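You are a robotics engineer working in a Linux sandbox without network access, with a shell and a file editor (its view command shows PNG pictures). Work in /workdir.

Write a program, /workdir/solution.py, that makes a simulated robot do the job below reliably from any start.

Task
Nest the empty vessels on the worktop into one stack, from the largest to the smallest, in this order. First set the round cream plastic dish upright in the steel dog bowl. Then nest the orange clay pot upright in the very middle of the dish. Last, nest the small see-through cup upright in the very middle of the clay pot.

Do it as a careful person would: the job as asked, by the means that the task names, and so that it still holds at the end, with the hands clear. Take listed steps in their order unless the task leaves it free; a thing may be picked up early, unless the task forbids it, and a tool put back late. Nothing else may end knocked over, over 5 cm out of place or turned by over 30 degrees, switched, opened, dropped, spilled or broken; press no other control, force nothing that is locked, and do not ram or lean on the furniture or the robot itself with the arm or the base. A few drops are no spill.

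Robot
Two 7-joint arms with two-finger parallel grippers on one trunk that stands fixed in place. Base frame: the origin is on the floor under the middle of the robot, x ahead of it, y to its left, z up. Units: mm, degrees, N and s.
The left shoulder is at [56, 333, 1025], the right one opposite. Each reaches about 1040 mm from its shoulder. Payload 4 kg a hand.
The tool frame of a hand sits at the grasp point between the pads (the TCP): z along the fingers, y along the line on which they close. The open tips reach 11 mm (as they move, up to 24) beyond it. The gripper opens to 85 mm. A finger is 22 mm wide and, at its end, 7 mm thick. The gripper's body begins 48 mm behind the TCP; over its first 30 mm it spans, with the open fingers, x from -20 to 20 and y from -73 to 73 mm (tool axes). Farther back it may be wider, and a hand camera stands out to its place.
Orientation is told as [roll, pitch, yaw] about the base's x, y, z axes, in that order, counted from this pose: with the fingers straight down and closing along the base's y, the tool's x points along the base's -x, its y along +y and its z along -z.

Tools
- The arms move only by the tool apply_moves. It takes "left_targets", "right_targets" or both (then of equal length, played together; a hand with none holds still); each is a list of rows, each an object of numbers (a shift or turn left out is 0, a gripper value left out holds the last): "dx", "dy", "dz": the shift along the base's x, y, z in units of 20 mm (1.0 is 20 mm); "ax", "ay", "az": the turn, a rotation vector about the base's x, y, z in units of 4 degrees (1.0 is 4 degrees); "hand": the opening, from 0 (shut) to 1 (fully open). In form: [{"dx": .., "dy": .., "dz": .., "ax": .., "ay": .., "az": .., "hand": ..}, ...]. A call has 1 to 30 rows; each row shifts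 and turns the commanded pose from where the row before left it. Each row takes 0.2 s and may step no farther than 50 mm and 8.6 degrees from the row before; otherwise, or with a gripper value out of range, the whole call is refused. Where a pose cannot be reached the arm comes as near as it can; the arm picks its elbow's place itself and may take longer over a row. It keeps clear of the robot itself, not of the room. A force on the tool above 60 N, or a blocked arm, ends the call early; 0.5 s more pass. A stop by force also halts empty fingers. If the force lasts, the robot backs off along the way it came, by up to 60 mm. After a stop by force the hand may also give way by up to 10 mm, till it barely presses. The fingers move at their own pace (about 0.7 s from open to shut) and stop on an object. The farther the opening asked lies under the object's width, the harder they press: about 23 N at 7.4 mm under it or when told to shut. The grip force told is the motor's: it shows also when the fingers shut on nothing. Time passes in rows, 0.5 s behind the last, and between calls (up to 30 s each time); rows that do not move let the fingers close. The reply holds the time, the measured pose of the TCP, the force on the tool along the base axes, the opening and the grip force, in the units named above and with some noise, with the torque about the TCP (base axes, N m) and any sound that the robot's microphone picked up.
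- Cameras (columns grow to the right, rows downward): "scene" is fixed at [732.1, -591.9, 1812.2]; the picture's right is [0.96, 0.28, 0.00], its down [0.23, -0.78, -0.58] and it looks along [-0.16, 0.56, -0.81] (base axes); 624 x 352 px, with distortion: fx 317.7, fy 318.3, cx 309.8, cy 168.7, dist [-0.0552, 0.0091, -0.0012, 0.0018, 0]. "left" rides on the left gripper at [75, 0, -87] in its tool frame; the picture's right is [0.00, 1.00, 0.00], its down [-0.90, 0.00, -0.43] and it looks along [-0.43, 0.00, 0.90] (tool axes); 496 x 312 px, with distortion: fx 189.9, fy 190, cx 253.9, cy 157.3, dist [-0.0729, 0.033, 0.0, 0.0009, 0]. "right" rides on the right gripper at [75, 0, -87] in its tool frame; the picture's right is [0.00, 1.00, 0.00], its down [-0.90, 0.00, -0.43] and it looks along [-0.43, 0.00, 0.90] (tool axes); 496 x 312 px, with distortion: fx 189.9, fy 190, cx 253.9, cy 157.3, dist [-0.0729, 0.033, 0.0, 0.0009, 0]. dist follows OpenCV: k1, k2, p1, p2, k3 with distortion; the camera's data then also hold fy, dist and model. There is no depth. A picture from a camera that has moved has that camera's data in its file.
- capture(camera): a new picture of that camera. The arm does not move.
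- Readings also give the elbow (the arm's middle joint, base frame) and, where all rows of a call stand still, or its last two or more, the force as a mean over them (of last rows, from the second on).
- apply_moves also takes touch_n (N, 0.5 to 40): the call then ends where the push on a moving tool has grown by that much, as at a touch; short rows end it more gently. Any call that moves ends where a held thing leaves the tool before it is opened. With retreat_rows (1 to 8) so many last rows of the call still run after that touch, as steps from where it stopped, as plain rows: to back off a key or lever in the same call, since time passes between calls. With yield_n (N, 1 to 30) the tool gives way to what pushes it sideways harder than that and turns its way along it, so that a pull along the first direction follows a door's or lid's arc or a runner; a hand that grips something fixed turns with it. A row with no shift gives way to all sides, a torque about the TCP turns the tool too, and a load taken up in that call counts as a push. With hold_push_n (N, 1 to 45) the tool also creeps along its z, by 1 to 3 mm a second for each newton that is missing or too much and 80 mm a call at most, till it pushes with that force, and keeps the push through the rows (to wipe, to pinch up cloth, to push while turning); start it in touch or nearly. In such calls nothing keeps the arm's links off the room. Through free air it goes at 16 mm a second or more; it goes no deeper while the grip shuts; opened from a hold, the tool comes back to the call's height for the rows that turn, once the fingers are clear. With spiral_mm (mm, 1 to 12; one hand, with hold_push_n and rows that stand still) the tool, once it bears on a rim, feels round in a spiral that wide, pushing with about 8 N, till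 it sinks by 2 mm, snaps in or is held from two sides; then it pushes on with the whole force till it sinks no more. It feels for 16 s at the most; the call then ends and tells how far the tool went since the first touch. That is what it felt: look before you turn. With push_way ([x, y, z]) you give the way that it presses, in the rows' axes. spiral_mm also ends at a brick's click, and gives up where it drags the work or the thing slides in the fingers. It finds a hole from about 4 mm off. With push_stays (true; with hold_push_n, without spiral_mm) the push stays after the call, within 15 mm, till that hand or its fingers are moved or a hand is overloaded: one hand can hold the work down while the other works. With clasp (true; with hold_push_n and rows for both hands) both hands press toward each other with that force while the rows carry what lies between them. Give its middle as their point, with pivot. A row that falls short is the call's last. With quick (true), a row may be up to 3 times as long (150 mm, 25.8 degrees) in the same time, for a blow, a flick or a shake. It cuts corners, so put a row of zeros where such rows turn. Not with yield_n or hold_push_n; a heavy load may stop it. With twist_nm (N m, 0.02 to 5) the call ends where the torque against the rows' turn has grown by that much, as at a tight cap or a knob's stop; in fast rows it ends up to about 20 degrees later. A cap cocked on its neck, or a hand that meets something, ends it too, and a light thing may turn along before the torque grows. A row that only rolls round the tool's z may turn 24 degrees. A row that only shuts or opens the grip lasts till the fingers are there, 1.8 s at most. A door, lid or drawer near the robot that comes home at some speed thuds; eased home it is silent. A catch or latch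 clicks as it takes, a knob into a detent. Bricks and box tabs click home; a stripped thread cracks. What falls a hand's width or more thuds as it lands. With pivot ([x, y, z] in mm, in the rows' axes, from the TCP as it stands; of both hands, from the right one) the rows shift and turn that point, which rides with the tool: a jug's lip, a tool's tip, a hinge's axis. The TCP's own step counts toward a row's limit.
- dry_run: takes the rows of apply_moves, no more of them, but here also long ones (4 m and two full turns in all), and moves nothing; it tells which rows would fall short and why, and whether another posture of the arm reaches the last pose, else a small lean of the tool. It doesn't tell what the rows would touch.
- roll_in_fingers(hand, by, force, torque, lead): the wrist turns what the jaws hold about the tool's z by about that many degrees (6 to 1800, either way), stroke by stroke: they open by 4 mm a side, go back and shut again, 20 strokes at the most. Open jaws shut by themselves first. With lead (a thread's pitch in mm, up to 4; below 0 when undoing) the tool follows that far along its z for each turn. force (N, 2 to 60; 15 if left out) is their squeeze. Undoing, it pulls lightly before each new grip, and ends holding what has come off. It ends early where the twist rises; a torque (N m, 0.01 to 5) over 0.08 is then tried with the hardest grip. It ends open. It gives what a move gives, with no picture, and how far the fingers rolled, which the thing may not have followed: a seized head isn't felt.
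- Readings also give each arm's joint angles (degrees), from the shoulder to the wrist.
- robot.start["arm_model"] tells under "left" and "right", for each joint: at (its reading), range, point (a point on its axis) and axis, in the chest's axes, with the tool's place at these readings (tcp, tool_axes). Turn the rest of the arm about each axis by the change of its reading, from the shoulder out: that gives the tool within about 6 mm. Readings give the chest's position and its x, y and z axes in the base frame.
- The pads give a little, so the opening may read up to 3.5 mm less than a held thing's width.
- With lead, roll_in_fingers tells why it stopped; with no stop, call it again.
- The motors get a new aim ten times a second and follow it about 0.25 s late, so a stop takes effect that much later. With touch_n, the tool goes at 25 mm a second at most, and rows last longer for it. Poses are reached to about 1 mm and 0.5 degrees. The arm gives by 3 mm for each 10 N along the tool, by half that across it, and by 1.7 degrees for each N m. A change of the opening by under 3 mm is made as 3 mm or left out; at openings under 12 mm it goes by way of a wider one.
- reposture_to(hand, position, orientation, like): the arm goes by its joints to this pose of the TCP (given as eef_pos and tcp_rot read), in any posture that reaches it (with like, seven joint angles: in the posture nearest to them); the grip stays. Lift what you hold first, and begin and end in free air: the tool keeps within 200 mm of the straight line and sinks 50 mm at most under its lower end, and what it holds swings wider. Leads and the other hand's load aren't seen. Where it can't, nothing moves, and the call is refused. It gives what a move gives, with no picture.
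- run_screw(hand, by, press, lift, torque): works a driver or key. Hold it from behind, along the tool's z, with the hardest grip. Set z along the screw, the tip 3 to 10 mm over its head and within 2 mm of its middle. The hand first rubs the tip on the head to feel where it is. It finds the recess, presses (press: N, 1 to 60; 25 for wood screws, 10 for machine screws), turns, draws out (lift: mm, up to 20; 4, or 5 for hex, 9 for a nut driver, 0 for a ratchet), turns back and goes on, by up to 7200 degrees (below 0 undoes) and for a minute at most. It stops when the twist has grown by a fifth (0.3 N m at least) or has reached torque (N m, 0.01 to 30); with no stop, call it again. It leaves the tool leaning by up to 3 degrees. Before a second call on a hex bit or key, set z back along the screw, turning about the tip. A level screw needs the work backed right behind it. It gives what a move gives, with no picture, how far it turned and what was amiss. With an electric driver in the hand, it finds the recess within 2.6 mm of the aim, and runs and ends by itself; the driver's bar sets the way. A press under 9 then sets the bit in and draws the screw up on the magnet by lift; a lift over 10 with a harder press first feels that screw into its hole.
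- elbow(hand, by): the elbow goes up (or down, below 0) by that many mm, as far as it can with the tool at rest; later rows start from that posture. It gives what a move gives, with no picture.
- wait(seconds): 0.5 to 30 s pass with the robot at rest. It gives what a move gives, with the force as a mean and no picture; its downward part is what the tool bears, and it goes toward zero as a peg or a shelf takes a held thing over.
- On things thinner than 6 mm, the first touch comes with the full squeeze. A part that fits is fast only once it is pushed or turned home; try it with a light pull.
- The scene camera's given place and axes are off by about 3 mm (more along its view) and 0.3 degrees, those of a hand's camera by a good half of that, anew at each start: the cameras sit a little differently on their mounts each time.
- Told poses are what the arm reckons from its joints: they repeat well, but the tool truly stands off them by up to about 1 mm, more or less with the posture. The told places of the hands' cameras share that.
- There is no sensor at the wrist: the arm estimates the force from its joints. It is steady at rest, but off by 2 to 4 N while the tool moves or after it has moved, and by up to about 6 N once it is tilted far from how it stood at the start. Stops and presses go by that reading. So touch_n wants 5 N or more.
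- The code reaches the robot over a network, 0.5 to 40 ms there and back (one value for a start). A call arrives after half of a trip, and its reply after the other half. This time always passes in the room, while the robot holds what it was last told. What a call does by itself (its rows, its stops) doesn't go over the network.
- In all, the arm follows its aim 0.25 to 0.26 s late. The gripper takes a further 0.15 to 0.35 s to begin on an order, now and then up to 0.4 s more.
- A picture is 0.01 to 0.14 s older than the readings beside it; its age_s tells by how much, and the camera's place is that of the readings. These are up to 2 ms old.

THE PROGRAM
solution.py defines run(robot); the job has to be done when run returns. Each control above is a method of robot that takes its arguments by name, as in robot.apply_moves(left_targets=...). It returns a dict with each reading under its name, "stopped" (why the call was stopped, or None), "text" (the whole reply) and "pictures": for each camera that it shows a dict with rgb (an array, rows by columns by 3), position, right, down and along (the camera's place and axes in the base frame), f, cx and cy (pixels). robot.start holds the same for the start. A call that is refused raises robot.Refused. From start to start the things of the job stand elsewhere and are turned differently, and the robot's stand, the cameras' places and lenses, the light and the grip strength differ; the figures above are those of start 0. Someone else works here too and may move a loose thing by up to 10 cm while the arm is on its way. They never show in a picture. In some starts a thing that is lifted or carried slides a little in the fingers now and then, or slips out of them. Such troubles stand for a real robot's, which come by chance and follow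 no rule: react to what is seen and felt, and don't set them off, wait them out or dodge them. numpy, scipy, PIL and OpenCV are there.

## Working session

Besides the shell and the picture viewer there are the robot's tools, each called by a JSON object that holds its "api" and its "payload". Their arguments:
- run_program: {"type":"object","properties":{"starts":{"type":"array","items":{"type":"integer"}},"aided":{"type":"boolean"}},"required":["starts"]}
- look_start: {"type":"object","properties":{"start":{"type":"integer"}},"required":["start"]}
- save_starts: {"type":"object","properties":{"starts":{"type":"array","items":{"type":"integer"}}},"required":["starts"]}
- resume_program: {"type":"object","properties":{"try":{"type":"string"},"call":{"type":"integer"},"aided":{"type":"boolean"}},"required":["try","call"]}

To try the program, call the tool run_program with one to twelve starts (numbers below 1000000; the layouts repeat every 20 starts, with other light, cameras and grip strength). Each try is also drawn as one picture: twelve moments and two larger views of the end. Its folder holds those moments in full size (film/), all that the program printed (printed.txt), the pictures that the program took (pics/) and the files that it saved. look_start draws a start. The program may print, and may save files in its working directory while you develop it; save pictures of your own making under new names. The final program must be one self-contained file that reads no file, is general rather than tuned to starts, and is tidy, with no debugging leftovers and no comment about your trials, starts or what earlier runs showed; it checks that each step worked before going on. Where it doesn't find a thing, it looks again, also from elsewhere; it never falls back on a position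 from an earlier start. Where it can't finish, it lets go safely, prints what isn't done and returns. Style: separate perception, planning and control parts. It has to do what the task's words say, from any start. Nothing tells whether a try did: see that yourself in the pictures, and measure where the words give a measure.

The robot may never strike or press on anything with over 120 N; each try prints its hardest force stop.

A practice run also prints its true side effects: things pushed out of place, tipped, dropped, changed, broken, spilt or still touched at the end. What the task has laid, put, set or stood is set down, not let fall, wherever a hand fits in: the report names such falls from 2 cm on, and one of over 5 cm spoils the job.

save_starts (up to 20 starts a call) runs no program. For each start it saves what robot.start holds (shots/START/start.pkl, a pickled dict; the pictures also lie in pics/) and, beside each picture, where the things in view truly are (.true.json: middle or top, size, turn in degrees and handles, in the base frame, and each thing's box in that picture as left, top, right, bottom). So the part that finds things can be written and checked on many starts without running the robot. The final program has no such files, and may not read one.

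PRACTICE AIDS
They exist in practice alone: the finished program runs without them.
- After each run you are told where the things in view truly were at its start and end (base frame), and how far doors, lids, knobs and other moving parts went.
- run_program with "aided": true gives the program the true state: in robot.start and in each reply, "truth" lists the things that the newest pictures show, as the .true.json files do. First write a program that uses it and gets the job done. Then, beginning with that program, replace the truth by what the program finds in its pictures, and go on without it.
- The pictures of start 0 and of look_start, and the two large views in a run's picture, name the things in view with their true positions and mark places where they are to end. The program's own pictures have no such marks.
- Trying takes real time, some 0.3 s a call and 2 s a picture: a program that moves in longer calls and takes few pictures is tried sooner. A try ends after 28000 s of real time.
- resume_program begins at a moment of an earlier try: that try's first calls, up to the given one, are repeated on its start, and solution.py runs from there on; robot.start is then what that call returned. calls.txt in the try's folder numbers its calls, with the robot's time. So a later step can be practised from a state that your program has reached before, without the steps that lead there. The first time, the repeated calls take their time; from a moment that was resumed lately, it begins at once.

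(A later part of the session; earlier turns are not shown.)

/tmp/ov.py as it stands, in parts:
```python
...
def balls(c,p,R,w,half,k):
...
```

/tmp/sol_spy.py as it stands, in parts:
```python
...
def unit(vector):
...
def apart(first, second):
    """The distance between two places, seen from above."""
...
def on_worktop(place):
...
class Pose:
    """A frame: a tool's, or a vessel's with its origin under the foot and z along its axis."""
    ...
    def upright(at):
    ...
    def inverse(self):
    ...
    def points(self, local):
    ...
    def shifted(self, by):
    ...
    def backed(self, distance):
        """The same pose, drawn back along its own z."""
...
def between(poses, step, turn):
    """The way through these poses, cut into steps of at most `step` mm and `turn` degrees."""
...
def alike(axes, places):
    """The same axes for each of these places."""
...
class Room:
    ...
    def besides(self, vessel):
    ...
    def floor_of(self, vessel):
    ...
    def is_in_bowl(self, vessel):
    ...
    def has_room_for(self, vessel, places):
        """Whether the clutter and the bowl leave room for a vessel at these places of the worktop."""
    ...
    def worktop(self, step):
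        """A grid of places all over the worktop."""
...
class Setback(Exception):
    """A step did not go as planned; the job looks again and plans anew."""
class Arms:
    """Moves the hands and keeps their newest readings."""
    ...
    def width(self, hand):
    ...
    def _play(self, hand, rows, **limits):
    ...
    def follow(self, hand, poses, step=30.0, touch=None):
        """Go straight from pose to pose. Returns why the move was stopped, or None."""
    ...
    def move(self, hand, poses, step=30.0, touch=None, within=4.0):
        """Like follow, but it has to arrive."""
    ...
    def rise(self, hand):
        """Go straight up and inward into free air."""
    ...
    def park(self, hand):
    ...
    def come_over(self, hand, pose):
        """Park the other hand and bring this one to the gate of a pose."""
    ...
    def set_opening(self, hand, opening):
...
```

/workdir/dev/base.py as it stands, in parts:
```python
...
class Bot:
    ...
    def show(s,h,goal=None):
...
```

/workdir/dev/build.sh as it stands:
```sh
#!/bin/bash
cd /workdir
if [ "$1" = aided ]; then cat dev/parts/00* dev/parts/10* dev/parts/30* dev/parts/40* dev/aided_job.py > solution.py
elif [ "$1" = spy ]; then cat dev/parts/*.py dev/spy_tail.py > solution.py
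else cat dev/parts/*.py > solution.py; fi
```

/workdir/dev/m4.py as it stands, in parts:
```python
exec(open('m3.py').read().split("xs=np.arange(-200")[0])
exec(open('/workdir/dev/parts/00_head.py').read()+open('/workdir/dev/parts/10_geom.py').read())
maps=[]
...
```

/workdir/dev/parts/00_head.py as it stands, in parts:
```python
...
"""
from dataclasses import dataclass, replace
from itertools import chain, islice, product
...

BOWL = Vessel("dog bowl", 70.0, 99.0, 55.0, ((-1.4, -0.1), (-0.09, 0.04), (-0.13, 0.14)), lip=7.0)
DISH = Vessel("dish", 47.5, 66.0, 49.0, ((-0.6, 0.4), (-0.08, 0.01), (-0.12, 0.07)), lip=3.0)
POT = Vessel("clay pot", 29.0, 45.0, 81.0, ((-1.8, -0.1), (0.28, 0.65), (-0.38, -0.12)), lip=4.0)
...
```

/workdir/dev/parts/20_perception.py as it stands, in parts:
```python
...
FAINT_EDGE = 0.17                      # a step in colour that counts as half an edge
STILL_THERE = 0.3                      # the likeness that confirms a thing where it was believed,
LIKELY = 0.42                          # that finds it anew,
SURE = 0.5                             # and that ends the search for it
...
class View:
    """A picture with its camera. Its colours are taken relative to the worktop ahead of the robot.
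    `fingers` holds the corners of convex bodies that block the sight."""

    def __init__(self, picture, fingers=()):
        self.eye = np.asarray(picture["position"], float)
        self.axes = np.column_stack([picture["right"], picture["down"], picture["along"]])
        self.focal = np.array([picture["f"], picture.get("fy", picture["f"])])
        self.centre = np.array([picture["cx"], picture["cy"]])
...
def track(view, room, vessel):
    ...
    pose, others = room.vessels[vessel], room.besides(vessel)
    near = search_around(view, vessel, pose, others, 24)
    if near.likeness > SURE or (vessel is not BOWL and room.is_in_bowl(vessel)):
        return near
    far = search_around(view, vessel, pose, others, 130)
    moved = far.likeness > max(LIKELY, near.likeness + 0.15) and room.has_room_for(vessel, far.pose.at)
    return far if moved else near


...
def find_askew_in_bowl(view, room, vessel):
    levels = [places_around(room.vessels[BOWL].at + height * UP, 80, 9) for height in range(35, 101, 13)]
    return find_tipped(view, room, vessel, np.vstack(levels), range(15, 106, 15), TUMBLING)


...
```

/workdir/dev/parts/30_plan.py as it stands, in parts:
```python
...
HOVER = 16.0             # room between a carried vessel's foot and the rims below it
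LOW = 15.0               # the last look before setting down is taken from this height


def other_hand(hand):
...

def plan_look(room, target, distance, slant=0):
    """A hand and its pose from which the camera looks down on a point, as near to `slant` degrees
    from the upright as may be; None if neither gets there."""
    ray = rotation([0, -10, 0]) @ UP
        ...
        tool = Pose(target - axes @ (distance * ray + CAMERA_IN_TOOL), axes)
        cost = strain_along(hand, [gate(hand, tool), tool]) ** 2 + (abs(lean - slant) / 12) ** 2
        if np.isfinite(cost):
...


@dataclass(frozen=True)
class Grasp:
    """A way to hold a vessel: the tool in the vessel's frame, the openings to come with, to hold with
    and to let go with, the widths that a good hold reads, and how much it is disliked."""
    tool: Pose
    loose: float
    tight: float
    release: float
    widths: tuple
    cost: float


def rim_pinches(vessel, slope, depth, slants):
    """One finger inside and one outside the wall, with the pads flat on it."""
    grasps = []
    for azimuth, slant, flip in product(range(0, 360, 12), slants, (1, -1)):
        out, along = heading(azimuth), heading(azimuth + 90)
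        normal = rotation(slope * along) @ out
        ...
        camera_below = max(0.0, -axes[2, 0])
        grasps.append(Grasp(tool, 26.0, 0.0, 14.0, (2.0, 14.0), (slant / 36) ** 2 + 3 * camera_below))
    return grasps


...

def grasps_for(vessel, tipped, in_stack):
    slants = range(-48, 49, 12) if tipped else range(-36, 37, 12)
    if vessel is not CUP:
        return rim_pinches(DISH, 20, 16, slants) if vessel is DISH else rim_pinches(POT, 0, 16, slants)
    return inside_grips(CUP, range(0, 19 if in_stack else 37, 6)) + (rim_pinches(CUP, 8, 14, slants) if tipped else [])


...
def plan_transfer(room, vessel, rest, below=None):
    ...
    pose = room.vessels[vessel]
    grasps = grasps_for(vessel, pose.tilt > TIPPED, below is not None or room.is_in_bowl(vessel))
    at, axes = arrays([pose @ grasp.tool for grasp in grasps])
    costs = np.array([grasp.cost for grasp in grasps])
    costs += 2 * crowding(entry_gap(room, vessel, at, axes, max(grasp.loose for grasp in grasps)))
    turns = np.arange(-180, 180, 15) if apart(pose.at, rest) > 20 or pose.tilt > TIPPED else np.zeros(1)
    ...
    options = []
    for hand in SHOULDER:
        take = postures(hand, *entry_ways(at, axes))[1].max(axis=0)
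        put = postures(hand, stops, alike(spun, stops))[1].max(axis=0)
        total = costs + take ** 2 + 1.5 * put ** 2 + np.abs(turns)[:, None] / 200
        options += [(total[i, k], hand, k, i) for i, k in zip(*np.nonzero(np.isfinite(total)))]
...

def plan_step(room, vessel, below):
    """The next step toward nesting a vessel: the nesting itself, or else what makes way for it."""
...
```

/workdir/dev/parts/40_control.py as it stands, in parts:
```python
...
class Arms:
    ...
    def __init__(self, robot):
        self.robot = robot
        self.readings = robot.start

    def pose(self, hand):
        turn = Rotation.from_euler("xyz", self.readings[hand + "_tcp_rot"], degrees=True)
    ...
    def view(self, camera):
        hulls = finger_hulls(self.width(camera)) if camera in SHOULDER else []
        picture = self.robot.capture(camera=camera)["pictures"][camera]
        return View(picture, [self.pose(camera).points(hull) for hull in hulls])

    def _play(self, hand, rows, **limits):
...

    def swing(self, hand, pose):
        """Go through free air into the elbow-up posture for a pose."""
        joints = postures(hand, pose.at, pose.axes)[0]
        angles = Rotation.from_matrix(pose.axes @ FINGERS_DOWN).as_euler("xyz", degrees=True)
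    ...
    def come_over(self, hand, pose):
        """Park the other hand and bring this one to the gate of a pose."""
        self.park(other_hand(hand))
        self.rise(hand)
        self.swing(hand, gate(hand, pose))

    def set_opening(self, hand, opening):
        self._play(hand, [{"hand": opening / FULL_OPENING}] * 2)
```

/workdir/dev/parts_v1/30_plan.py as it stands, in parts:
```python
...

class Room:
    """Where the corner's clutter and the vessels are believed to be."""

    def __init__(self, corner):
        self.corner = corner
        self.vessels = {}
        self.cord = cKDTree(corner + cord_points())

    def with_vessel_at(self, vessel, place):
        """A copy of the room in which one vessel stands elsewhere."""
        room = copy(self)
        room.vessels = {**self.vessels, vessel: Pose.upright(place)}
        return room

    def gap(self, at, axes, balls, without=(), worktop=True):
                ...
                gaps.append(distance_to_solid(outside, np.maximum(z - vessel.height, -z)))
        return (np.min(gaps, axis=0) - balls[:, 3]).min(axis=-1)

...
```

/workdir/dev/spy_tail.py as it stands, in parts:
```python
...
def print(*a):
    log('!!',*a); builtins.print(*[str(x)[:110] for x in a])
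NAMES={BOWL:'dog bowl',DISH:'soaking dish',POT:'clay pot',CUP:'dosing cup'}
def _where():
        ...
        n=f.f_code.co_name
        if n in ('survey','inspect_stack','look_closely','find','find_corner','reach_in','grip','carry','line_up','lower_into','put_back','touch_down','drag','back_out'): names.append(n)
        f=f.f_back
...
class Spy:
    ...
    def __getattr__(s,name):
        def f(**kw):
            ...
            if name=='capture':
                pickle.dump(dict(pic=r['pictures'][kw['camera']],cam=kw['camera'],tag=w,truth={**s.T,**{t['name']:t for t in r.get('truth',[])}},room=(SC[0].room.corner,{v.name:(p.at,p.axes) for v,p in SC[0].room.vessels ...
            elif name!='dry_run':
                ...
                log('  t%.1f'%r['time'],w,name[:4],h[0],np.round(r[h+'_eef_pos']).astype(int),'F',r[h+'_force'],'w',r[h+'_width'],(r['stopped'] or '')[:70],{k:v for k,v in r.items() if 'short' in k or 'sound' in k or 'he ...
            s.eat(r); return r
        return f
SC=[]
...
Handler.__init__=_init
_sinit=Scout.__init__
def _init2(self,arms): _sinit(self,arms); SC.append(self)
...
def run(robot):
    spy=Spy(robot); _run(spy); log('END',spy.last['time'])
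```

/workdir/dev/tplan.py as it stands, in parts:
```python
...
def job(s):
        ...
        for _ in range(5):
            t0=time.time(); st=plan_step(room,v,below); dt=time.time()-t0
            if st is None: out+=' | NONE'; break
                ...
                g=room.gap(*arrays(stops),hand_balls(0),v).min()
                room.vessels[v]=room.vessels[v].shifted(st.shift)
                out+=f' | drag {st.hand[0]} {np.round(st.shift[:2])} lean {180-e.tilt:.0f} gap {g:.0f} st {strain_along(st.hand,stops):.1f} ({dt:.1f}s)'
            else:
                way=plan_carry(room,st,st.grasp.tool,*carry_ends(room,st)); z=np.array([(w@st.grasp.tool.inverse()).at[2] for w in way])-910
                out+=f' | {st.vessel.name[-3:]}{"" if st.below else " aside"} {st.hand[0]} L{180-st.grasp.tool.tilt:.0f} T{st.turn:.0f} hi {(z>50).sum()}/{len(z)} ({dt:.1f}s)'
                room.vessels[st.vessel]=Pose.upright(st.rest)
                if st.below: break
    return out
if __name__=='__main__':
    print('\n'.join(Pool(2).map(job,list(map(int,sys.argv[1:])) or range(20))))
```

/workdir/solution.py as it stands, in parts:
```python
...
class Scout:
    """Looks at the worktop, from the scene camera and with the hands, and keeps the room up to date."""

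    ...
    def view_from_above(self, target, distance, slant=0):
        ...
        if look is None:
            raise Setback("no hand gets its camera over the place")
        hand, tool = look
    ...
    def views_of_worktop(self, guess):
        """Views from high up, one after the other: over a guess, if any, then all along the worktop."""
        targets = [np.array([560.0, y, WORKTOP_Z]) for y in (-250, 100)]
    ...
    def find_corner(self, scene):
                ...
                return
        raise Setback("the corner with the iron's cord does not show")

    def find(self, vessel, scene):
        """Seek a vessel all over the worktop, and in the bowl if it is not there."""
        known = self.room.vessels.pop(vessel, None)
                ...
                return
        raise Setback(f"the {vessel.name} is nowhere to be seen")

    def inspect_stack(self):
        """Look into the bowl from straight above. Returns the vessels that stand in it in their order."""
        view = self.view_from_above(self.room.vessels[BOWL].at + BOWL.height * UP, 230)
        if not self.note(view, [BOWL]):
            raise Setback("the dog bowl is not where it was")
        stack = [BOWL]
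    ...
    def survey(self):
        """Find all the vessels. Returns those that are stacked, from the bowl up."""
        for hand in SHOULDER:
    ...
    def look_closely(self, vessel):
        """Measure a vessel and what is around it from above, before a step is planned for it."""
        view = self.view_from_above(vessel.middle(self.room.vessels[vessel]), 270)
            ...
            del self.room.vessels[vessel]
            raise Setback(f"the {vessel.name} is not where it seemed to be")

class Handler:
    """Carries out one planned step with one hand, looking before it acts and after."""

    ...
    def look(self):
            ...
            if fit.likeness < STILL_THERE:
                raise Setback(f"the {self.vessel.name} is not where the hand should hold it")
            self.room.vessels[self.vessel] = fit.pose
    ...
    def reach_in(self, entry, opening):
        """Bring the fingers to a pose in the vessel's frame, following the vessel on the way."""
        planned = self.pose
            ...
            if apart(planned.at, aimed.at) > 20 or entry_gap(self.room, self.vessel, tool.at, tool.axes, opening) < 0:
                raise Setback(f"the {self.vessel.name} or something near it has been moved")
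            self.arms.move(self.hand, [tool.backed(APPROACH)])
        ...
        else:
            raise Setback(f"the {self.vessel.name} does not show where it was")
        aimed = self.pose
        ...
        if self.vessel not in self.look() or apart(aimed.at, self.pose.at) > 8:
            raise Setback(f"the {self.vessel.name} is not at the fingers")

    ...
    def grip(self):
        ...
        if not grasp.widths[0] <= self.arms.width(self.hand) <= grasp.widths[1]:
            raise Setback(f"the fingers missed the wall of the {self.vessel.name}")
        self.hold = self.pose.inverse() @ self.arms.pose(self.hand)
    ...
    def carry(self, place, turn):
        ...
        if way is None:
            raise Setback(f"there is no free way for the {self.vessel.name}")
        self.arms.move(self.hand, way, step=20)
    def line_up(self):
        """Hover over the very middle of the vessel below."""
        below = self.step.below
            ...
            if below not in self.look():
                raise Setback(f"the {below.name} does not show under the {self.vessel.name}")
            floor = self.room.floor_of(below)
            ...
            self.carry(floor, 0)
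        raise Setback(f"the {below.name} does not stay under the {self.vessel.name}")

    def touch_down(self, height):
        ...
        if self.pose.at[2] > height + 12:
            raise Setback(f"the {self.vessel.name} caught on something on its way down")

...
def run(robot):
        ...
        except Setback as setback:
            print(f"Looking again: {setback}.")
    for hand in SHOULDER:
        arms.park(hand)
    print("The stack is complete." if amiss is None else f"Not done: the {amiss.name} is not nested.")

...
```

```bash
cd /workdir/dev && cat > ed.py <<'E'
def sub(f,a,b,n=1):
    f='/workdir/dev/parts/'+{'h':'00_head','g':'10_geom','r':'15_room','p':'20_perception','l':'30_plan','c':'40_control','j':'50_job'}[f]+'.py'
    s=open(f).read(); assert s.count(a)>=1,(f,a); assert n==0 or s.count(a)==1,('many',a); open(f,'w').write(s.replace(a,b))
E
python3 - <<'E'
from ed import sub
sub('h','((-1.4, -0.1), (-0.09, 0.04), (-0.13, 0.14))','((-1.4, 0.0), (-0.09, 0.05), (-0.13, 0.14))')
sub('h','((-0.6, 0.4), (-0.08, 0.01), (-0.12, 0.07))','((-0.7, 0.4), (-0.08, 0.02), (-0.12, 0.07))')
sub('h','from dataclasses import dataclass, replace','from contextlib import suppress\nfrom dataclasses import dataclass, field, replace')
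sub('r','''class Room:
    """Where the corner's clutter and the vessels are believed to be."""

    def __init__(self, corner):
        self.corner = corner
        self.vessels = {}

    def with_vessel_at(self, vessel, place):
        """A copy of the room in which one vessel stands elsewhere."""
        room = Room(self.corner)
        room.vessels = {**self.vessels, vessel: Pose.upright(place)}
        return room
''','''@dataclass
class Room:
    """Where the corner's clutter and the vessels are believed to be, and what has gone wrong there."""
    corner: np.ndarray
    vessels: dict = field(default_factory=dict)
    fallen: set = field(default_factory=set)     # vessels that left the hand before they were set down
    failed: list = field(default_factory=list)   # tool axes of looks and grasps that led to nothing
    allowance: float = 0.0                       # added to all gaps when no roomy plan is found

    def with_vessel_at(self, vessel, place):
        """A copy of the room in which one vessel stands elsewhere."""
        return replace(self, vessels={**self.vessels, vessel: Pose.upright(place)})

    def dislike(self, axes):
        """A cost for tool axes (an array) that are like those of failed attempts."""
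        return sum(0.5 * np.exp(-((axes - failed) ** 2).sum(axis=(-1, -2))) for failed in self.failed)
''')
sub('r','return (np.min(gaps, axis=0) - balls[:, 3]).min(axis=-1)','return (np.min(gaps, axis=0) - balls[:, 3]).min(axis=-1) + self.allowance')
# perception
sub('p','''    `fingers` holds the corners of convex bodies that block the sight."""

    def __init__(self, picture, fingers=()):
        self.eye = np.asarray(picture["position"], float)
        self.axes = np.column_stack([picture["right"], picture["down"], picture["along"]])
''','''    `fingers` holds the corners of convex bodies that block the sight; `error` is how far the camera
    sits from its given place, in its own axes."""

    def __init__(self, picture, fingers=(), error=(0.0, 0.0, 0.0)):
        self.axes = np.column_stack([picture["right"], picture["down"], picture["along"]])
        self.eye = picture["position"] + self.axes @ error
''')
sub('p','''    near = search_around(view, vessel, pose, others, 24)
    if near.likeness > SURE or (vessel is not BOWL and room.is_in_bowl(vessel)):
        return near
    far = search_around(view, vessel, pose, others, 130)
    moved = far.likeness > max(LIKELY, near.likeness + 0.15) and room.has_room_for(vessel, far.pose.at)
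    return far if moved else near
''','''    fit = search_around(view, vessel, pose, others, 4)
    near = search_around(view, vessel, pose, others, 24)
    if near.likeness > fit.likeness + 0.06:
        fit = near
    if fit.likeness > SURE or (vessel is not BOWL and room.is_in_bowl(vessel)):
        return fit
    far = search_around(view, vessel, pose, others, 130)
    moved = far.likeness > max(LIKELY, fit.likeness + 0.1) and room.has_room_for(vessel, far.pose.at)
    return far if moved else fit
''')
sub('p','range(15, 106, 15), TUMBLING','range(0, 106, 15), TUMBLING')
# planning
sub('l','''def plan_look(room, target, distance, slant=0):
    """A hand and its pose from which the camera looks down on a point, as near to `slant` degrees
    from the upright as may be; None if neither gets there."""''','''def plan_look(room, target, distance):
    """A hand and its pose from which the camera looks down on a point, as steeply as may be; None if
    neither gets there."""''')
sub('l','** 2 + (abs(lean - slant) / 12) ** 2','** 2 + (lean / 12) ** 2 + room.dislike(axes)')
sub('l','def rim_pinches(vessel, slope, depth, slants):','def rim_pinches(vessel, slope, depth, slants, loose):')
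sub('l','Grasp(tool, 26.0, 0.0, 14.0,','Grasp(tool, loose, 0.0, 14.0,')
sub('l','''    if vessel is not CUP:
        return rim_pinches(DISH, 20, 16, slants) if vessel is DISH else rim_pinches(POT, 0, 16, slants)
    return inside_grips(CUP, range(0, 19 if in_stack else 37, 6)) + (rim_pinches(CUP, 8, 14, slants) if tipped else [])
''','''    loose = 16.0 if in_bowl and not tipped else 26.0
    if vessel is not CUP:
        return rim_pinches(vessel, 20 if vessel is DISH else 0, 16, slants, loose)
    spreads = inside_grips(CUP, range(0, 19 if in_bowl or nesting else 37, 6))
    return spreads + (rim_pinches(CUP, 8, 14, slants, loose) if tipped else [])
''')
sub('l','def grasps_for(vessel, tipped, in_stack):','def grasps_for(vessel, tipped, in_bowl, nesting):')
sub('l','pose.tilt > TIPPED, below is not None or room.is_in_bowl(vessel))','pose.tilt > TIPPED, room.is_in_bowl(vessel), below is not None)')
sub('l','costs = np.array([grasp.cost for grasp in grasps])\n','costs = np.array([grasp.cost for grasp in grasps]) + room.dislike(axes)\n')
sub('l','''        for hand in SHOULDER:
            strain = postures(hand, stops, alike(spun, stops))[1].max(axis=0)
            total = cost + 3 * tight + strain ** 2 + 2 * (1 + spun[:, 2, 2])
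''','''        awkward = 2 * (1 + spun[:, 2, 2]) + np.maximum(-spun[:, 2, 0], 0) + room.dislike(spun)
        for hand in SHOULDER:
            strain = postures(hand, stops, alike(spun, stops))[1].max(axis=0)
            total = cost + 3 * tight + awkward + strain ** 2
''')
s=open('parts/30_plan.py').read(); i=s.index('def plan_step(')
open('parts/30_plan.py','w').write(s[:i]+'''def plan_own_move(room, vessel, below):
    """The nesting of a vessel, or else a move that brings it to where it can be nested from."""
    pose = room.vessels[vessel]
    standing = pose.tilt < TIPPED

    def handy(place):
        elsewhere = not standing or apart(place, pose.at) > 50
        return elsewhere and plan_nesting(room.with_vessel_at(vessel, place), vessel, below)

    step = standing and can_lift(room, vessel) and plan_nesting(room, vessel, below)
    step = step or plan_setting_aside(room, vessel, handy)
    return step or (standing and not room.is_in_bowl(vessel) and plan_drag(room, vessel))


def plan_clearing(room, vessel):
    """The setting aside of the nearest later vessel that may be in the way of this one."""
    at = room.vessels[vessel].at
    for other in sorted(STACK[STACK.index(vessel) + 1:], key=lambda later: apart(room.vessels[later].at, at)):
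        if apart(room.vessels[other].at, at) < 260:
            step = plan_setting_aside(room, other, lambda place: apart(place, at) > 300)
            if step:
                return step
    return None


def plan_step(room, stack, vessel):
    """The next step toward having a vessel in its place in the stack, or None. Tight plans come last."""
    for allowance in (0.0, 3.0, 6.0):
        eased = replace(room, allowance=allowance)
        if vessel in stack[:-1]:
            step = plan_setting_aside(eased, stack[-1])
        elif vessel in stack:
            step = plan_nesting(eased, vessel, stack[-2])
        else:
            step = plan_own_move(eased, vessel, stack[-1]) or plan_clearing(eased, vessel)
        if step:
            return step
    return None


def faults(room, stack, leeway):
    """The stacked vessels that stand off the middle or were not set down, and the next one to stack."""
    found = []
    for below, vessel in zip(stack, stack[1:]):
        allowed = OFF_MIDDLE[vessel] * (leeway if vessel is stack[-1] else leeway + 0.6)
        if vessel in room.fallen or apart(room.vessels[vessel].at, room.vessels[below].at) > allowed:
            found.append(vessel)
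    return found + list(STACK[len(stack):][:1])


''')
sub('l','''LOW = 15.0               # the last look before setting down is taken from this height
''','''LOW = 15.0               # the last look before setting down is taken from this height
OFF_MIDDLE = {DISH: 12.0, POT: 3.0, CUP: 3.5}  # how far a vessel may stand off the middle of the one below
''')
# control
sub('c','''        self.readings = robot.start
''','''        self.readings = robot.start
        self.mounts = {hand: (0.0, np.zeros(3)) for hand in SHOULDER}
''')
sub('c','''        hulls = finger_hulls(self.width(camera)) if camera in SHOULDER else []
        picture = self.robot.capture(camera=camera)["pictures"][camera]
        return View(picture, [self.pose(camera).points(hull) for hull in hulls])
''','''        """A new view. With open fingers, it also tells better where a hand's camera sits."""
        picture = self.robot.capture(camera=camera)["pictures"][camera]
        if camera not in SHOULDER:
            return View(picture)
        tool, opening = self.pose(camera), self.width(camera)
        if opening > FULL_OPENING - 5:
            clarity, error = mount_error(View(picture), tool, opening)
            if clarity > max(self.mounts[camera][0], LIKELY):
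                self.mounts[camera] = clarity, error
        return View(picture, [tool.points(hull) for hull in finger_hulls(opening)], self.mounts[camera][1])
''')
sub('c','''    def swing(self, hand, pose):
        """Go through free air into the elbow-up posture for a pose."""
''','''    def raise_elbow(self, hand):
        """Bring up an elbow that stands out to the side, where it could swing against the wall."""
        _, pitch, swivel, *_ = self.readings[hand + "_joint angles"]
        if abs(np.sin(np.radians(pitch)) * np.sin(np.radians(swivel))) > 0.2:
            with suppress(self.robot.Refused):
                self.readings = self.robot.elbow(hand=hand, by=80)

    def swing(self, hand, pose):
        """Go through free air into the elbow-up posture for a pose."""
        self.raise_elbow(hand)
''')
sub('c','''        """Park the other hand and bring this one to the gate of a pose."""
        self.park(other_hand(hand))
        self.rise(hand)
        self.swing(hand, gate(hand, pose))
''','''        """Park the other hand and bring this one to the gate of a pose, with its camera measured in."""
        self.park(other_hand(hand))
        self.rise(hand)
        self.swing(hand, gate(hand, pose))
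        if self.mounts[hand][0] < SURE:
            self.set_opening(hand, FULL_OPENING)
            self.view(hand)
''')
sub('c','''        self._play(hand, [{"hand": opening / FULL_OPENING}] * 2)
''','''        if abs(opening - self.width(hand)) > 1:
            self._play(hand, [{"hand": opening / FULL_OPENING}] * 2)
''')
E
cat > parts/50_job.py <<'E'
# ----------------------------------------------------------------------------------------------
# The job
# ----------------------------------------------------------------------------------------------

ROUNDS = 24


class Scout:
    """Looks at the worktop, from the scene camera and with the hands, and keeps the room up to date."""

    def __init__(self, arms):
        self.arms = arms
        self.room = Room(np.array([750.0, 270.0, WORKTOP_Z]))
        self.knows_corner = False
        self.looks = []  # the tool axes of this round's looks from above

    def view_from_above(self, target, distance):
        look = plan_look(self.room, target, distance)
        if look is None:
            raise Setback("no hand gets its camera over the place")
        hand, tool = look
        self.looks.append(tool.axes)
        self.arms.come_over(hand, tool)
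        self.arms.set_opening(hand, FULL_OPENING)
        self.arms.move(hand, [tool])
        return self.arms.view(hand)

    def views_of_worktop(self, guess):
        """Views from high up, one after the other: over a guess, if any, then all along the worktop."""
        targets = [np.array([560.0, y, WORKTOP_Z]) for y in (-250, 100)]
        for target in ([] if guess is None else [guess.at]) + targets:
            with suppress(Setback):
                yield self.view_from_above(on_worktop(target), 340)

    def note(self, view, vessels):
        """Follow up those of these vessels that are in sight, and return the ones that do not show."""
        missing = []
        for vessel in vessels:
            pose = self.room.vessels[vessel]
            sight = share_in_sight(view, vessel, pose, self.room.besides(vessel))
            if sight > 0.3:
                fit = track(view, self.room, vessel)
                steep = unit(view.eye - pose.at - vessel.height * UP)[2] > 0.5
                moved = apart(fit.pose.at, pose.at) > 16
                if fit.likeness < (LIKELY if moved else STILL_THERE):
                    missing.append(vessel)
                elif moved or (steep and fit.likeness * sight > 0.26):
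                    self.room.vessels[vessel] = fit.pose
        return missing

    def find_corner(self, scene):
        for view in chain([scene], self.views_of_worktop(None)):
            corner = find_corner(view, self.room.corner, 300)
            if corner is not None:
                self.room.corner, self.knows_corner = corner, True
                return
        raise Setback("the corner with the iron's cord does not show")

    def find(self, vessel, scene):
        """Seek a vessel all over the worktop, and in the bowl if it is not there."""
        known = self.room.vessels.pop(vessel, None)
        fit = find_on_worktop(scene, self.room, vessel)
        if fit.likeness > LIKELY:
            agrees = known and apart(known.at, fit.pose.at) < 20 and known.axis @ fit.pose.axis > 0.9
            self.room.vessels[vessel] = known if agrees else fit.pose
            return
        for view in self.views_of_worktop(known or fit.pose):
            fit = find_on_worktop(view, self.room, vessel)
            if fit.likeness < SURE and vessel is not BOWL:
                fit = best([fit, find_askew_in_bowl(view, self.room, vessel)])
            if fit.likeness > LIKELY:
                self.room.vessels[vessel] = fit.pose
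                return
        raise Setback(f"the {vessel.name} is nowhere to be seen")

    def inspect_stack(self):
        """Look into the bowl from straight above. Returns the vessels that stand in it in their order."""
        view = self.view_from_above(self.room.vessels[BOWL].at + BOWL.height * UP, 230)
        if self.note(view, [BOWL]):
            raise Setback("the dog bowl is not where it was")
        stack = [BOWL]
        for vessel in STACK[1:]:
            fit = find_nested(view, self.room, vessel, stack[-1])
            if fit.likeness < LIKELY:
                break
            self.room.vessels[vessel] = fit.pose
            stack.append(vessel)
        return stack

    def survey(self):
        """Find all the vessels. Returns those that are stacked, from the bowl up."""
        self.looks.clear()
        for hand in SHOULDER:
            self.arms.park(hand)
        scene = self.arms.view("scene")
        if not self.knows_corner:
            self.find_corner(scene)
        self.find(BOWL, scene)
        stack = self.inspect_stack()
        seen_from_afar = search_around(scene, BOWL, self.room.vessels[BOWL], {}, 28)
        if seen_from_afar.likeness > LIKELY:
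            scene.eye += self.room.vessels[BOWL].at - seen_from_afar.pose.at
        for vessel in (POT, CUP, DISH):
            if vessel not in stack:
                self.find(vessel, scene)
        return stack

    def look_closely(self, vessel):
        """Measure a vessel and what is around it from above, before a step is planned for it."""
        view = self.view_from_above(vessel.middle(self.room.vessels[vessel]), 270)
        corner = find_corner(view, self.room.corner, 30)
        if corner is not None:
            self.room.corner = corner
        loose = [other for other in STACK[1:] if other is vessel or not self.room.is_in_bowl(other)]
        if vessel in self.note(view, loose):
            del self.room.vessels[vessel]
            raise Setback(f"the {vessel.name} is not where it seemed to be")


class Handler:
    """Carries out one planned step with one hand, looking before it acts and after."""

    def __init__(self, scout, step):
        self.scout, self.arms, self.room, self.step = scout, scout.arms, scout.room, step
        self.hand, self.vessel = step.hand, step.vessel
        self.hold = None  # the tool in the vessel's frame while the hand holds it

    @property
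    def pose(self):
        return self.arms.pose(self.hand) @ self.hold.inverse() if self.hold else self.room.vessels[self.vessel]

    def look(self):
        """Follow up the vessels in the hand's view. Returns those that ought to show and do not."""
        view = self.arms.view(self.hand)
        if self.hold:
            self.room.vessels[self.vessel] = self.pose
            fit = track_held(view, self.room, self.vessel)
            if fit.likeness < STILL_HELD:
                raise Setback(f"the {self.vessel.name} is not where the hand should hold it")
            self.room.vessels[self.vessel] = fit.pose
            self.hold = fit.pose.inverse() @ self.arms.pose(self.hand)
        return self.scout.note(view, [vessel for vessel in STACK if not (self.hold and vessel is self.vessel)])

    def reach_in(self, entry, opening):
        """Bring the fingers to a pose in the vessel's frame, following the vessel on the way."""
        planned = self.pose
        self.scout.looks.append((planned @ entry).axes)
        self.arms.come_over(self.hand, (planned @ entry).backed(2 * APPROACH))
        self.arms.set_opening(self.hand, opening)
        self.arms.move(self.hand, [(planned @ entry).backed(2 * APPROACH)])
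        self.look()
        for _ in range(3):
            aimed, tool = self.pose, self.pose @ entry
            if apart(planned.at, aimed.at) > 20 or entry_gap(self.room, self.vessel, tool.at, tool.axes, opening) < -4:
                raise Setback(f"the {self.vessel.name} or something near it has been moved")
            self.arms.move(self.hand, [tool.backed(APPROACH)])
            if self.vessel not in self.look() and apart(aimed.at, self.pose.at) < 5:
                break
        else:
            raise Setback(f"the {self.vessel.name} does not show where it was")
        aimed = self.pose
        self.arms.move(self.hand, [aimed @ entry], touch=8)
        self.look()
        if apart(aimed.at, self.pose.at) > 8:
            raise Setback(f"the {self.vessel.name} is not at the fingers")

    def back_out(self):
        self.arms.follow(self.hand, [self.arms.pose(self.hand).backed(2 * APPROACH)])

    def drag(self):
        shift = self.step.shift
        try:
            self.reach_in(self.step.entry, 0)
            self.arms.shift(self.hand, shift + Drag.PLAY * unit(shift), step=10)
            self.room.vessels[self.vessel] = self.pose.shifted(shift)
            self.arms.shift(self.hand, -Drag.PLAY * unit(shift), step=10)
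        finally:
            self.back_out()

    def grip(self):
        grasp = self.step.grasp
        self.arms.set_opening(self.hand, grasp.tight)
        if not grasp.widths[0] <= self.arms.width(self.hand) <= grasp.widths[1]:
            self.arms.set_opening(self.hand, grasp.release)
            raise Setback(f"the fingers missed the wall of the {self.vessel.name}")
        self.hold = self.pose.inverse() @ self.arms.pose(self.hand)
        self.room.fallen.add(self.vessel)

    def let_go(self, height):
        """Open the fingers; the vessel is taken to stand at this height."""
        self.room.vessels[self.vessel], self.hold = Pose.upright(np.append(self.pose.at[:2], height)), None
        self.arms.set_opening(self.hand, self.step.grasp.release)

    def move_foot(self, place, **manner):
        self.arms.shift(self.hand, place - self.pose.at, **manner)

    def lift(self):
        self.look()
        self.move_foot(hover_over(self.room, self.vessel, self.pose.at), step=8)
        self.look()

    def carry(self, places, turn=0.0):
        """Bring the vessel upright over the first of these places that there is a way to."""
        for place in places:
            goal = carry_ends(self.room, replace(self.step, rest=place, turn=turn))[1]
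            way = plan_carry(self.room, self.step, self.hold, self.pose, goal)
            if way:
                self.arms.move(self.hand, way, step=20)
                return
        raise Setback(f"there is no free way for the {self.vessel.name}")

    def line_up(self, below):
        """Hover over the very middle of the vessel below."""
        for _ in range(3):
            if below in self.look():
                raise Setback(f"the {below.name} does not show under the {self.vessel.name}")
            floor = self.room.floor_of(below)
            if apart(self.pose.at, floor) < 15:
                self.move_foot(hover_over(self.room, self.vessel, floor), within=1)
                return
            self.carry([floor])
        raise Setback(f"the {below.name} does not stay under the {self.vessel.name}")

    def sink(self, height):
        """Go down till the vessel bears on something, or to a little under this height."""
        self.arms.follow(self.hand, [self.arms.pose(self.hand).shifted((height - 6 - self.pose.at[2]) * UP)], 3, 6)

    def set_down(self, height):
        """Lower the vessel till it bears on what lies at this height, and let it go."""
        for _ in range(2):
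            self.sink(height)
            if self.pose.at[2] < height + 8:
                self.let_go(height)
                self.room.fallen.discard(self.vessel)
                return
        raise Setback(f"the {self.vessel.name} caught on something on its way down")

    def lower_into(self, below):
        floor = self.room.floor_of(below)
        self.move_foot(floor + LOW * UP, touch=8, within=1.5)
        if below not in self.look() and apart(self.room.floor_of(below), floor) < 5:
            floor = self.room.floor_of(below)
        self.move_foot(np.append(floor[:2], self.pose.at[2]), within=1)
        self.set_down(floor[2])

    def centre(self, below):
        """See where the vessel has settled, and set it over by as much as it stands off the middle."""
        for _ in range(3):
            missing = self.look()
            floor = self.room.floor_of(below)
            off = floor - self.pose.at
            if {self.vessel, below} & set(missing) or not OFF_MIDDLE[self.vessel] / 2 < np.linalg.norm(off) < 20:
                return
            self.grip()
            for by in (5 * UP, off):
                self.arms.shift(self.hand, by, step=3, within=1)
            self.set_down(floor[2])

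    def put_down_safely(self):
        """After a setback, stand what the hand still holds on the nearest free place of the worktop."""
        try:
            self.lift()
            self.carry(self.room.free_places(self.vessel)[:30])
            self.set_down(WORKTOP_Z)
        except Setback:
            if self.arms.width(self.hand) >= self.step.grasp.widths[0]:
                self.sink(WORKTOP_Z)
            self.let_go(WORKTOP_Z)

    def transfer(self):
        step = self.step
        try:
            self.reach_in(step.grasp.tool, step.grasp.loose)
            self.grip()
            if step.below is None:
                self.lift()
                self.carry([step.rest], step.turn)
                self.set_down(WORKTOP_Z)
                return
            if not self.room.is_in_bowl(self.vessel):
                self.lift()
                self.carry([step.rest], step.turn)
                self.line_up(step.below)
            self.lower_into(step.below)
            self.centre(step.below)
        finally:
            if self.hold:
                self.put_down_safely()
            self.back_out()


def work_on(scout, stack, amiss):
    """Do one step for the first of these vessels that a step can be planned for."""
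    for vessel in amiss:
        if vessel not in stack:
            scout.look_closely(vessel)
        step = plan_step(scout.room, stack, vessel)
        if isinstance(step, Drag):
            Handler(scout, step).drag()
        elif step:
            Handler(scout, step).transfer()
        if step:
            return
    raise Setback(f"no way to get at the {amiss[-1].name} is found")


def run(robot):
    arms = Arms(robot)
    scout = Scout(arms)
    room, amiss = scout.room, STACK[1:]
    for number in range(ROUNDS + 1):
        try:
            stack = scout.survey()
            amiss = faults(room, stack, 1 + number / ROUNDS)
            if not amiss or number == ROUNDS:
                break
            work_on(scout, stack, amiss)
            room.failed.clear()
        except Setback as setback:
            print(f"Looking again: {setback}.")
            room.failed += scout.looks
    for hand in SHOULDER:
        with suppress(Setback):
            arms.park(hand)
    if amiss:
        print(f"Not done: the {amiss[0].name} and what goes into it are not nested as asked.")
    else:
        print("The stack is complete.")


E
python3 - <<'E'
from ed import sub
sub('p','''STILL_THERE = 0.3                      # the likeness that confirms a thing where it was believed,
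''','''STILL_HELD = 0.23                      # the likeness that confirms a thing in the hand,
STILL_THERE = 0.3                      # that confirms it where it was believed to stand,
''')
s=open('spy_tail.py').read()
s=s.replace("'lower_into','put_back','touch_down',","'lower_into','put_down_safely','sink','lift','centre','come_over',")
s=s.replace("    log('!!',*a); builtins.print(*[str(x)[:110] for x in a])","    log('!!',*a)")
s=s.replace("            s.eat(r); return r","            for l in r.get('text','').split('\\n'):\n                if 'leant' in l: log('!! LEANT',l)\n            s.eat(r); return r")
s=s.replace("room=(SC[0]","mounts=dict(SC[0].arms.mounts),room=(SC[0]")
s=s.replace("log('END',spy.last['time'])","log('MOUNTS',{h:(round(c,2),e.round(1).tolist()) for h,(c,e) in SC[0].arms.mounts.items()}); log('END',spy.last['time'])")
open('spy_tail.py','w').write(s)
s=open('tplan.py').read()
s=s.replace("st=plan_step(room,v,below)","st=plan_step(room,list(STACK[:STACK.index(v)]),v)")
s=s.replace("                room.vessels[v]=room.vessels[v].shifted","                gg=room.gap(*arrays(between([gate(st.hand,stops[0]),stops[0]],10,5)),hand_balls(0),v).min(); out+=f' gate {gg:.0f} cz {e.axes[2,0]:.1f}'\n                room.vessels[v]=room.vessels[v].shifted")
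s=s.replace("""{z} ""","").replace(" hi {(z>50).sum()}/{len(z)} ({dt:.1f}s)","").replace(" ({dt:.1f}s)","")
s=s.replace("                if st.below: break","                if st.below:\n                    if not plan_step(room,list(STACK[:STACK.index(v)+1]),v): out+=' NOREDO'\n                    break")
open('tplan.py','w').write(s)
E
time python3 tplan.py
```

```text
0: look r 10 gate 27 cz 0.6 | drag l [ -65. -113.] lean 45 gap 12 st 0.4 | ish r L20 T0 | pot r L12 T0 | cup r L6 T0
1: look l 10 gate 31 cz 0.6 | drag r [ -53. -119.] lean 45 gap 14 st 0.0 | ish l L20 T0 | pot r L0 T0 | cup r L0 T0
2: look r 10 gate 27 cz 0.6 | drag l [ -76. -105.] lean 45 gap 9 st 0.4 | ish l L20 T0 | pot r L12 T0 | cup r L18 T0
3: look l 10 gate 27 cz 0.6 | drag l [ -65. -113.] lean 45 gap 12 st 0.4 | ish l L20 T0 | pot l L0 T0 | cup l L18 T0
4: look r 10 gate 34 cz 0.6 | drag r [  94. -129.] lean 45 gap 6 st 0.3 | ish l L20 T-15 | pot r L12 T0 | cup r L18 T0
5: look r 10 gate 26 cz 0.6 | drag r [  49. -152.] lean 45 gap 10 st 0.3 | ish r L31 T0 | pot r L12 T0 | cup r L6 T0
6: look r 10 gate 26 cz 0.6 | drag r [  49. -152.] lean 45 gap 10 st 0.1 | ish l L20 T-15 | pot r L12 T0 | cup r L12 T0
7: look r 10 | pot aside l L12 T0 gate 29 cz 0.6 | drag r [ -27. -127.] lean 45 gap 12 st 0.6 | ish r L20 T0 | pot r L0 T0 | cup r L18 T0
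8: look r 10 | cup aside r L18 T0 gate 30 cz 0.6 | drag r [  33. -157.] lean 45 gap 12 st 0.0 | ish l L20 T0 | pot r L12 T0 | cup r L12 T0
9: look l 10 gate 31 cz 0.6 | drag r [ -53. -119.] lean 45 gap 14 st 0.0 | ish l L20 T0 | pot r L0 T0 | cup r L6 T0
10: look r 10 gate 30 cz 0.6 | drag r [  33. -157.] lean 45 gap 12 st 0.0 | ish r L20 T0 | pot r L0 T0 | cup r L6 T0
11: look l 10 gate 23 cz 0.5 | drag l [ -25. -117.] lean 35 gap 6 st 0.0 | ish l L20 T0 | pot l L12 T0 | cup l L18 T0
12: look r 10 gate 34 cz 0.6 | drag r [  94. -129.] lean 45 gap 6 st 0.0 | ish l L20 T-15 | pot r L0 T0 | cup r L12 T45
13: look r 10 gate 26 cz 0.6 | drag r [  49. -152.] lean 45 gap 10 st 0.3 | ish l L23 T-30 | pot r L0 T0 | cup r L12 T0
14: look l 10 gate 31 cz 0.6 | drag r [ -15. -139.] lean 45 gap 14 st 0.0 | ish l L20 T0 | pot l L0 T0 | cup l L6 T0
15: look r 10 gate 31 cz 0.6 | drag r [ -49. -110.] lean 45 gap 14 st 0.0 | ish l L20 T0 | pot r L0 T0 | cup r L12 T0
16: look r 10 gate 26 cz 0.6 | drag r [  49. -152.] lean 45 gap 10 st 0.0 | ish r L23 T0 | pot r L0 T0 | cup r L18 T0
17: look r 10 gate 31 cz 0.6 | drag r [ -53. -119.] lean 45 gap 14 st 0.0 | ish r L20 T0 | pot r L12 T0 | cup r L6 T0
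18: look l 10 gate 30 cz 0.6 | drag r [  33. -157.] lean 45 gap 12 st 0.0 | ish l L20 T0 | pot r L0 T0 | cup r L6 T0
19: look r 10 gate 31 cz 0.6 | drag r [  85. -147.] lean 45 gap 7 st 0.0 | ish r L31 T0 | pot r L0 T0 | cup r L12 T0
real	0m44.892s
user	1m19.789s
sys	0m3.032s
```

```bash
cd /workdir/dev && python3 - <<'E'
from ed import sub
sub('j','''            if not self.room.is_in_bowl(self.vessel):
                self.lift()''','''            if apart(self.pose.at, step.rest) > 20:
                self.lift()''')
E
cat > summ.py <<'E'
import sys,glob,re,os,ast,numpy as np,collections
for d in sorted(glob.glob('/workdir/runs/'+sys.argv[1]+'_start*'),key=lambda d:int(d.split('start')[1])):
    if not os.path.exists(d+'/log.txt'): continue
    L=open(d+'/log.txt').read().split('\n'); T={}; steps=[]; low={}; notes=collections.Counter(); mounts=''
    for l in L:
        m=re.match(r'\s+\* (.+?) (\[.*?\]) tilt (\S+) (\[.*\])',l)
        if m: T[m[1]]=(np.array(ast.literal_eval(m[2])),float(m[3]))
        if l.startswith('== '): w=l.split(); steps.append(('d' if w[1]=='DRAG' else {'dish':'D','clay':'P','cup':'C'}[w[2]]+('a' if l.endswith('None') else ''))+('l' if ' left' in l else 'r'))
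        if re.match(r'\s+t\S+ centre appl',l) and re.search(r' w (\S+)',l) and steps and not l.rstrip().endswith('x'):
            pass
        if l.startswith('++'): steps[-1]+='+'
        if l.startswith('!!') and 'complete' not in l: steps.append('!'); notes[l[3:130].replace('Looking again: ','')]+=1
        m=re.match(r'\s+(track_held) (.+?) (\d\.\d\d)',l)
        if m: low[m[2][-3:]]=min(low.get(m[2][-3:],1),float(m[3]))
        if l.startswith('MOUNTS'): mounts=' '.join(re.findall(r"\((\d\.\d+),",l))
    N=[float(m[1]) for l in L for m in [re.match(r'\s+find_nested .+? (\d\.\d\d)',l)] if m]
    print(d.split('start')[1],L[-2],' '.join(steps[:20]),'| held',*low.values(),'nest %.2f|%.2f'%(max([x for x in N if x<.42],default=0),min([x for x in N if x>=.42],default=1)),'cal',mounts)
    for n,c in notes.items(): print('      ',c,n)
E
python3 - <<'E'
s=open('spy_tail.py').read()
s=s.replace("_sinit=Scout.__init__","_grip=Handler.grip\ndef _grip2(self):\n    if _sys._getframe(1).f_code.co_name=='centre': log('++ regrip',(self.room.floor_of(self.step.below)-self.pose.at).round(1))\n    _grip(self)\nHandler.grip=_grip2\n_sinit=Scout.__init__")
open('spy_tail.py','w').write(s)
E
./build.sh spy; python3 -c "import ast;ast.parse(open('../solution.py').read())"
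```

```text
(no output)
```

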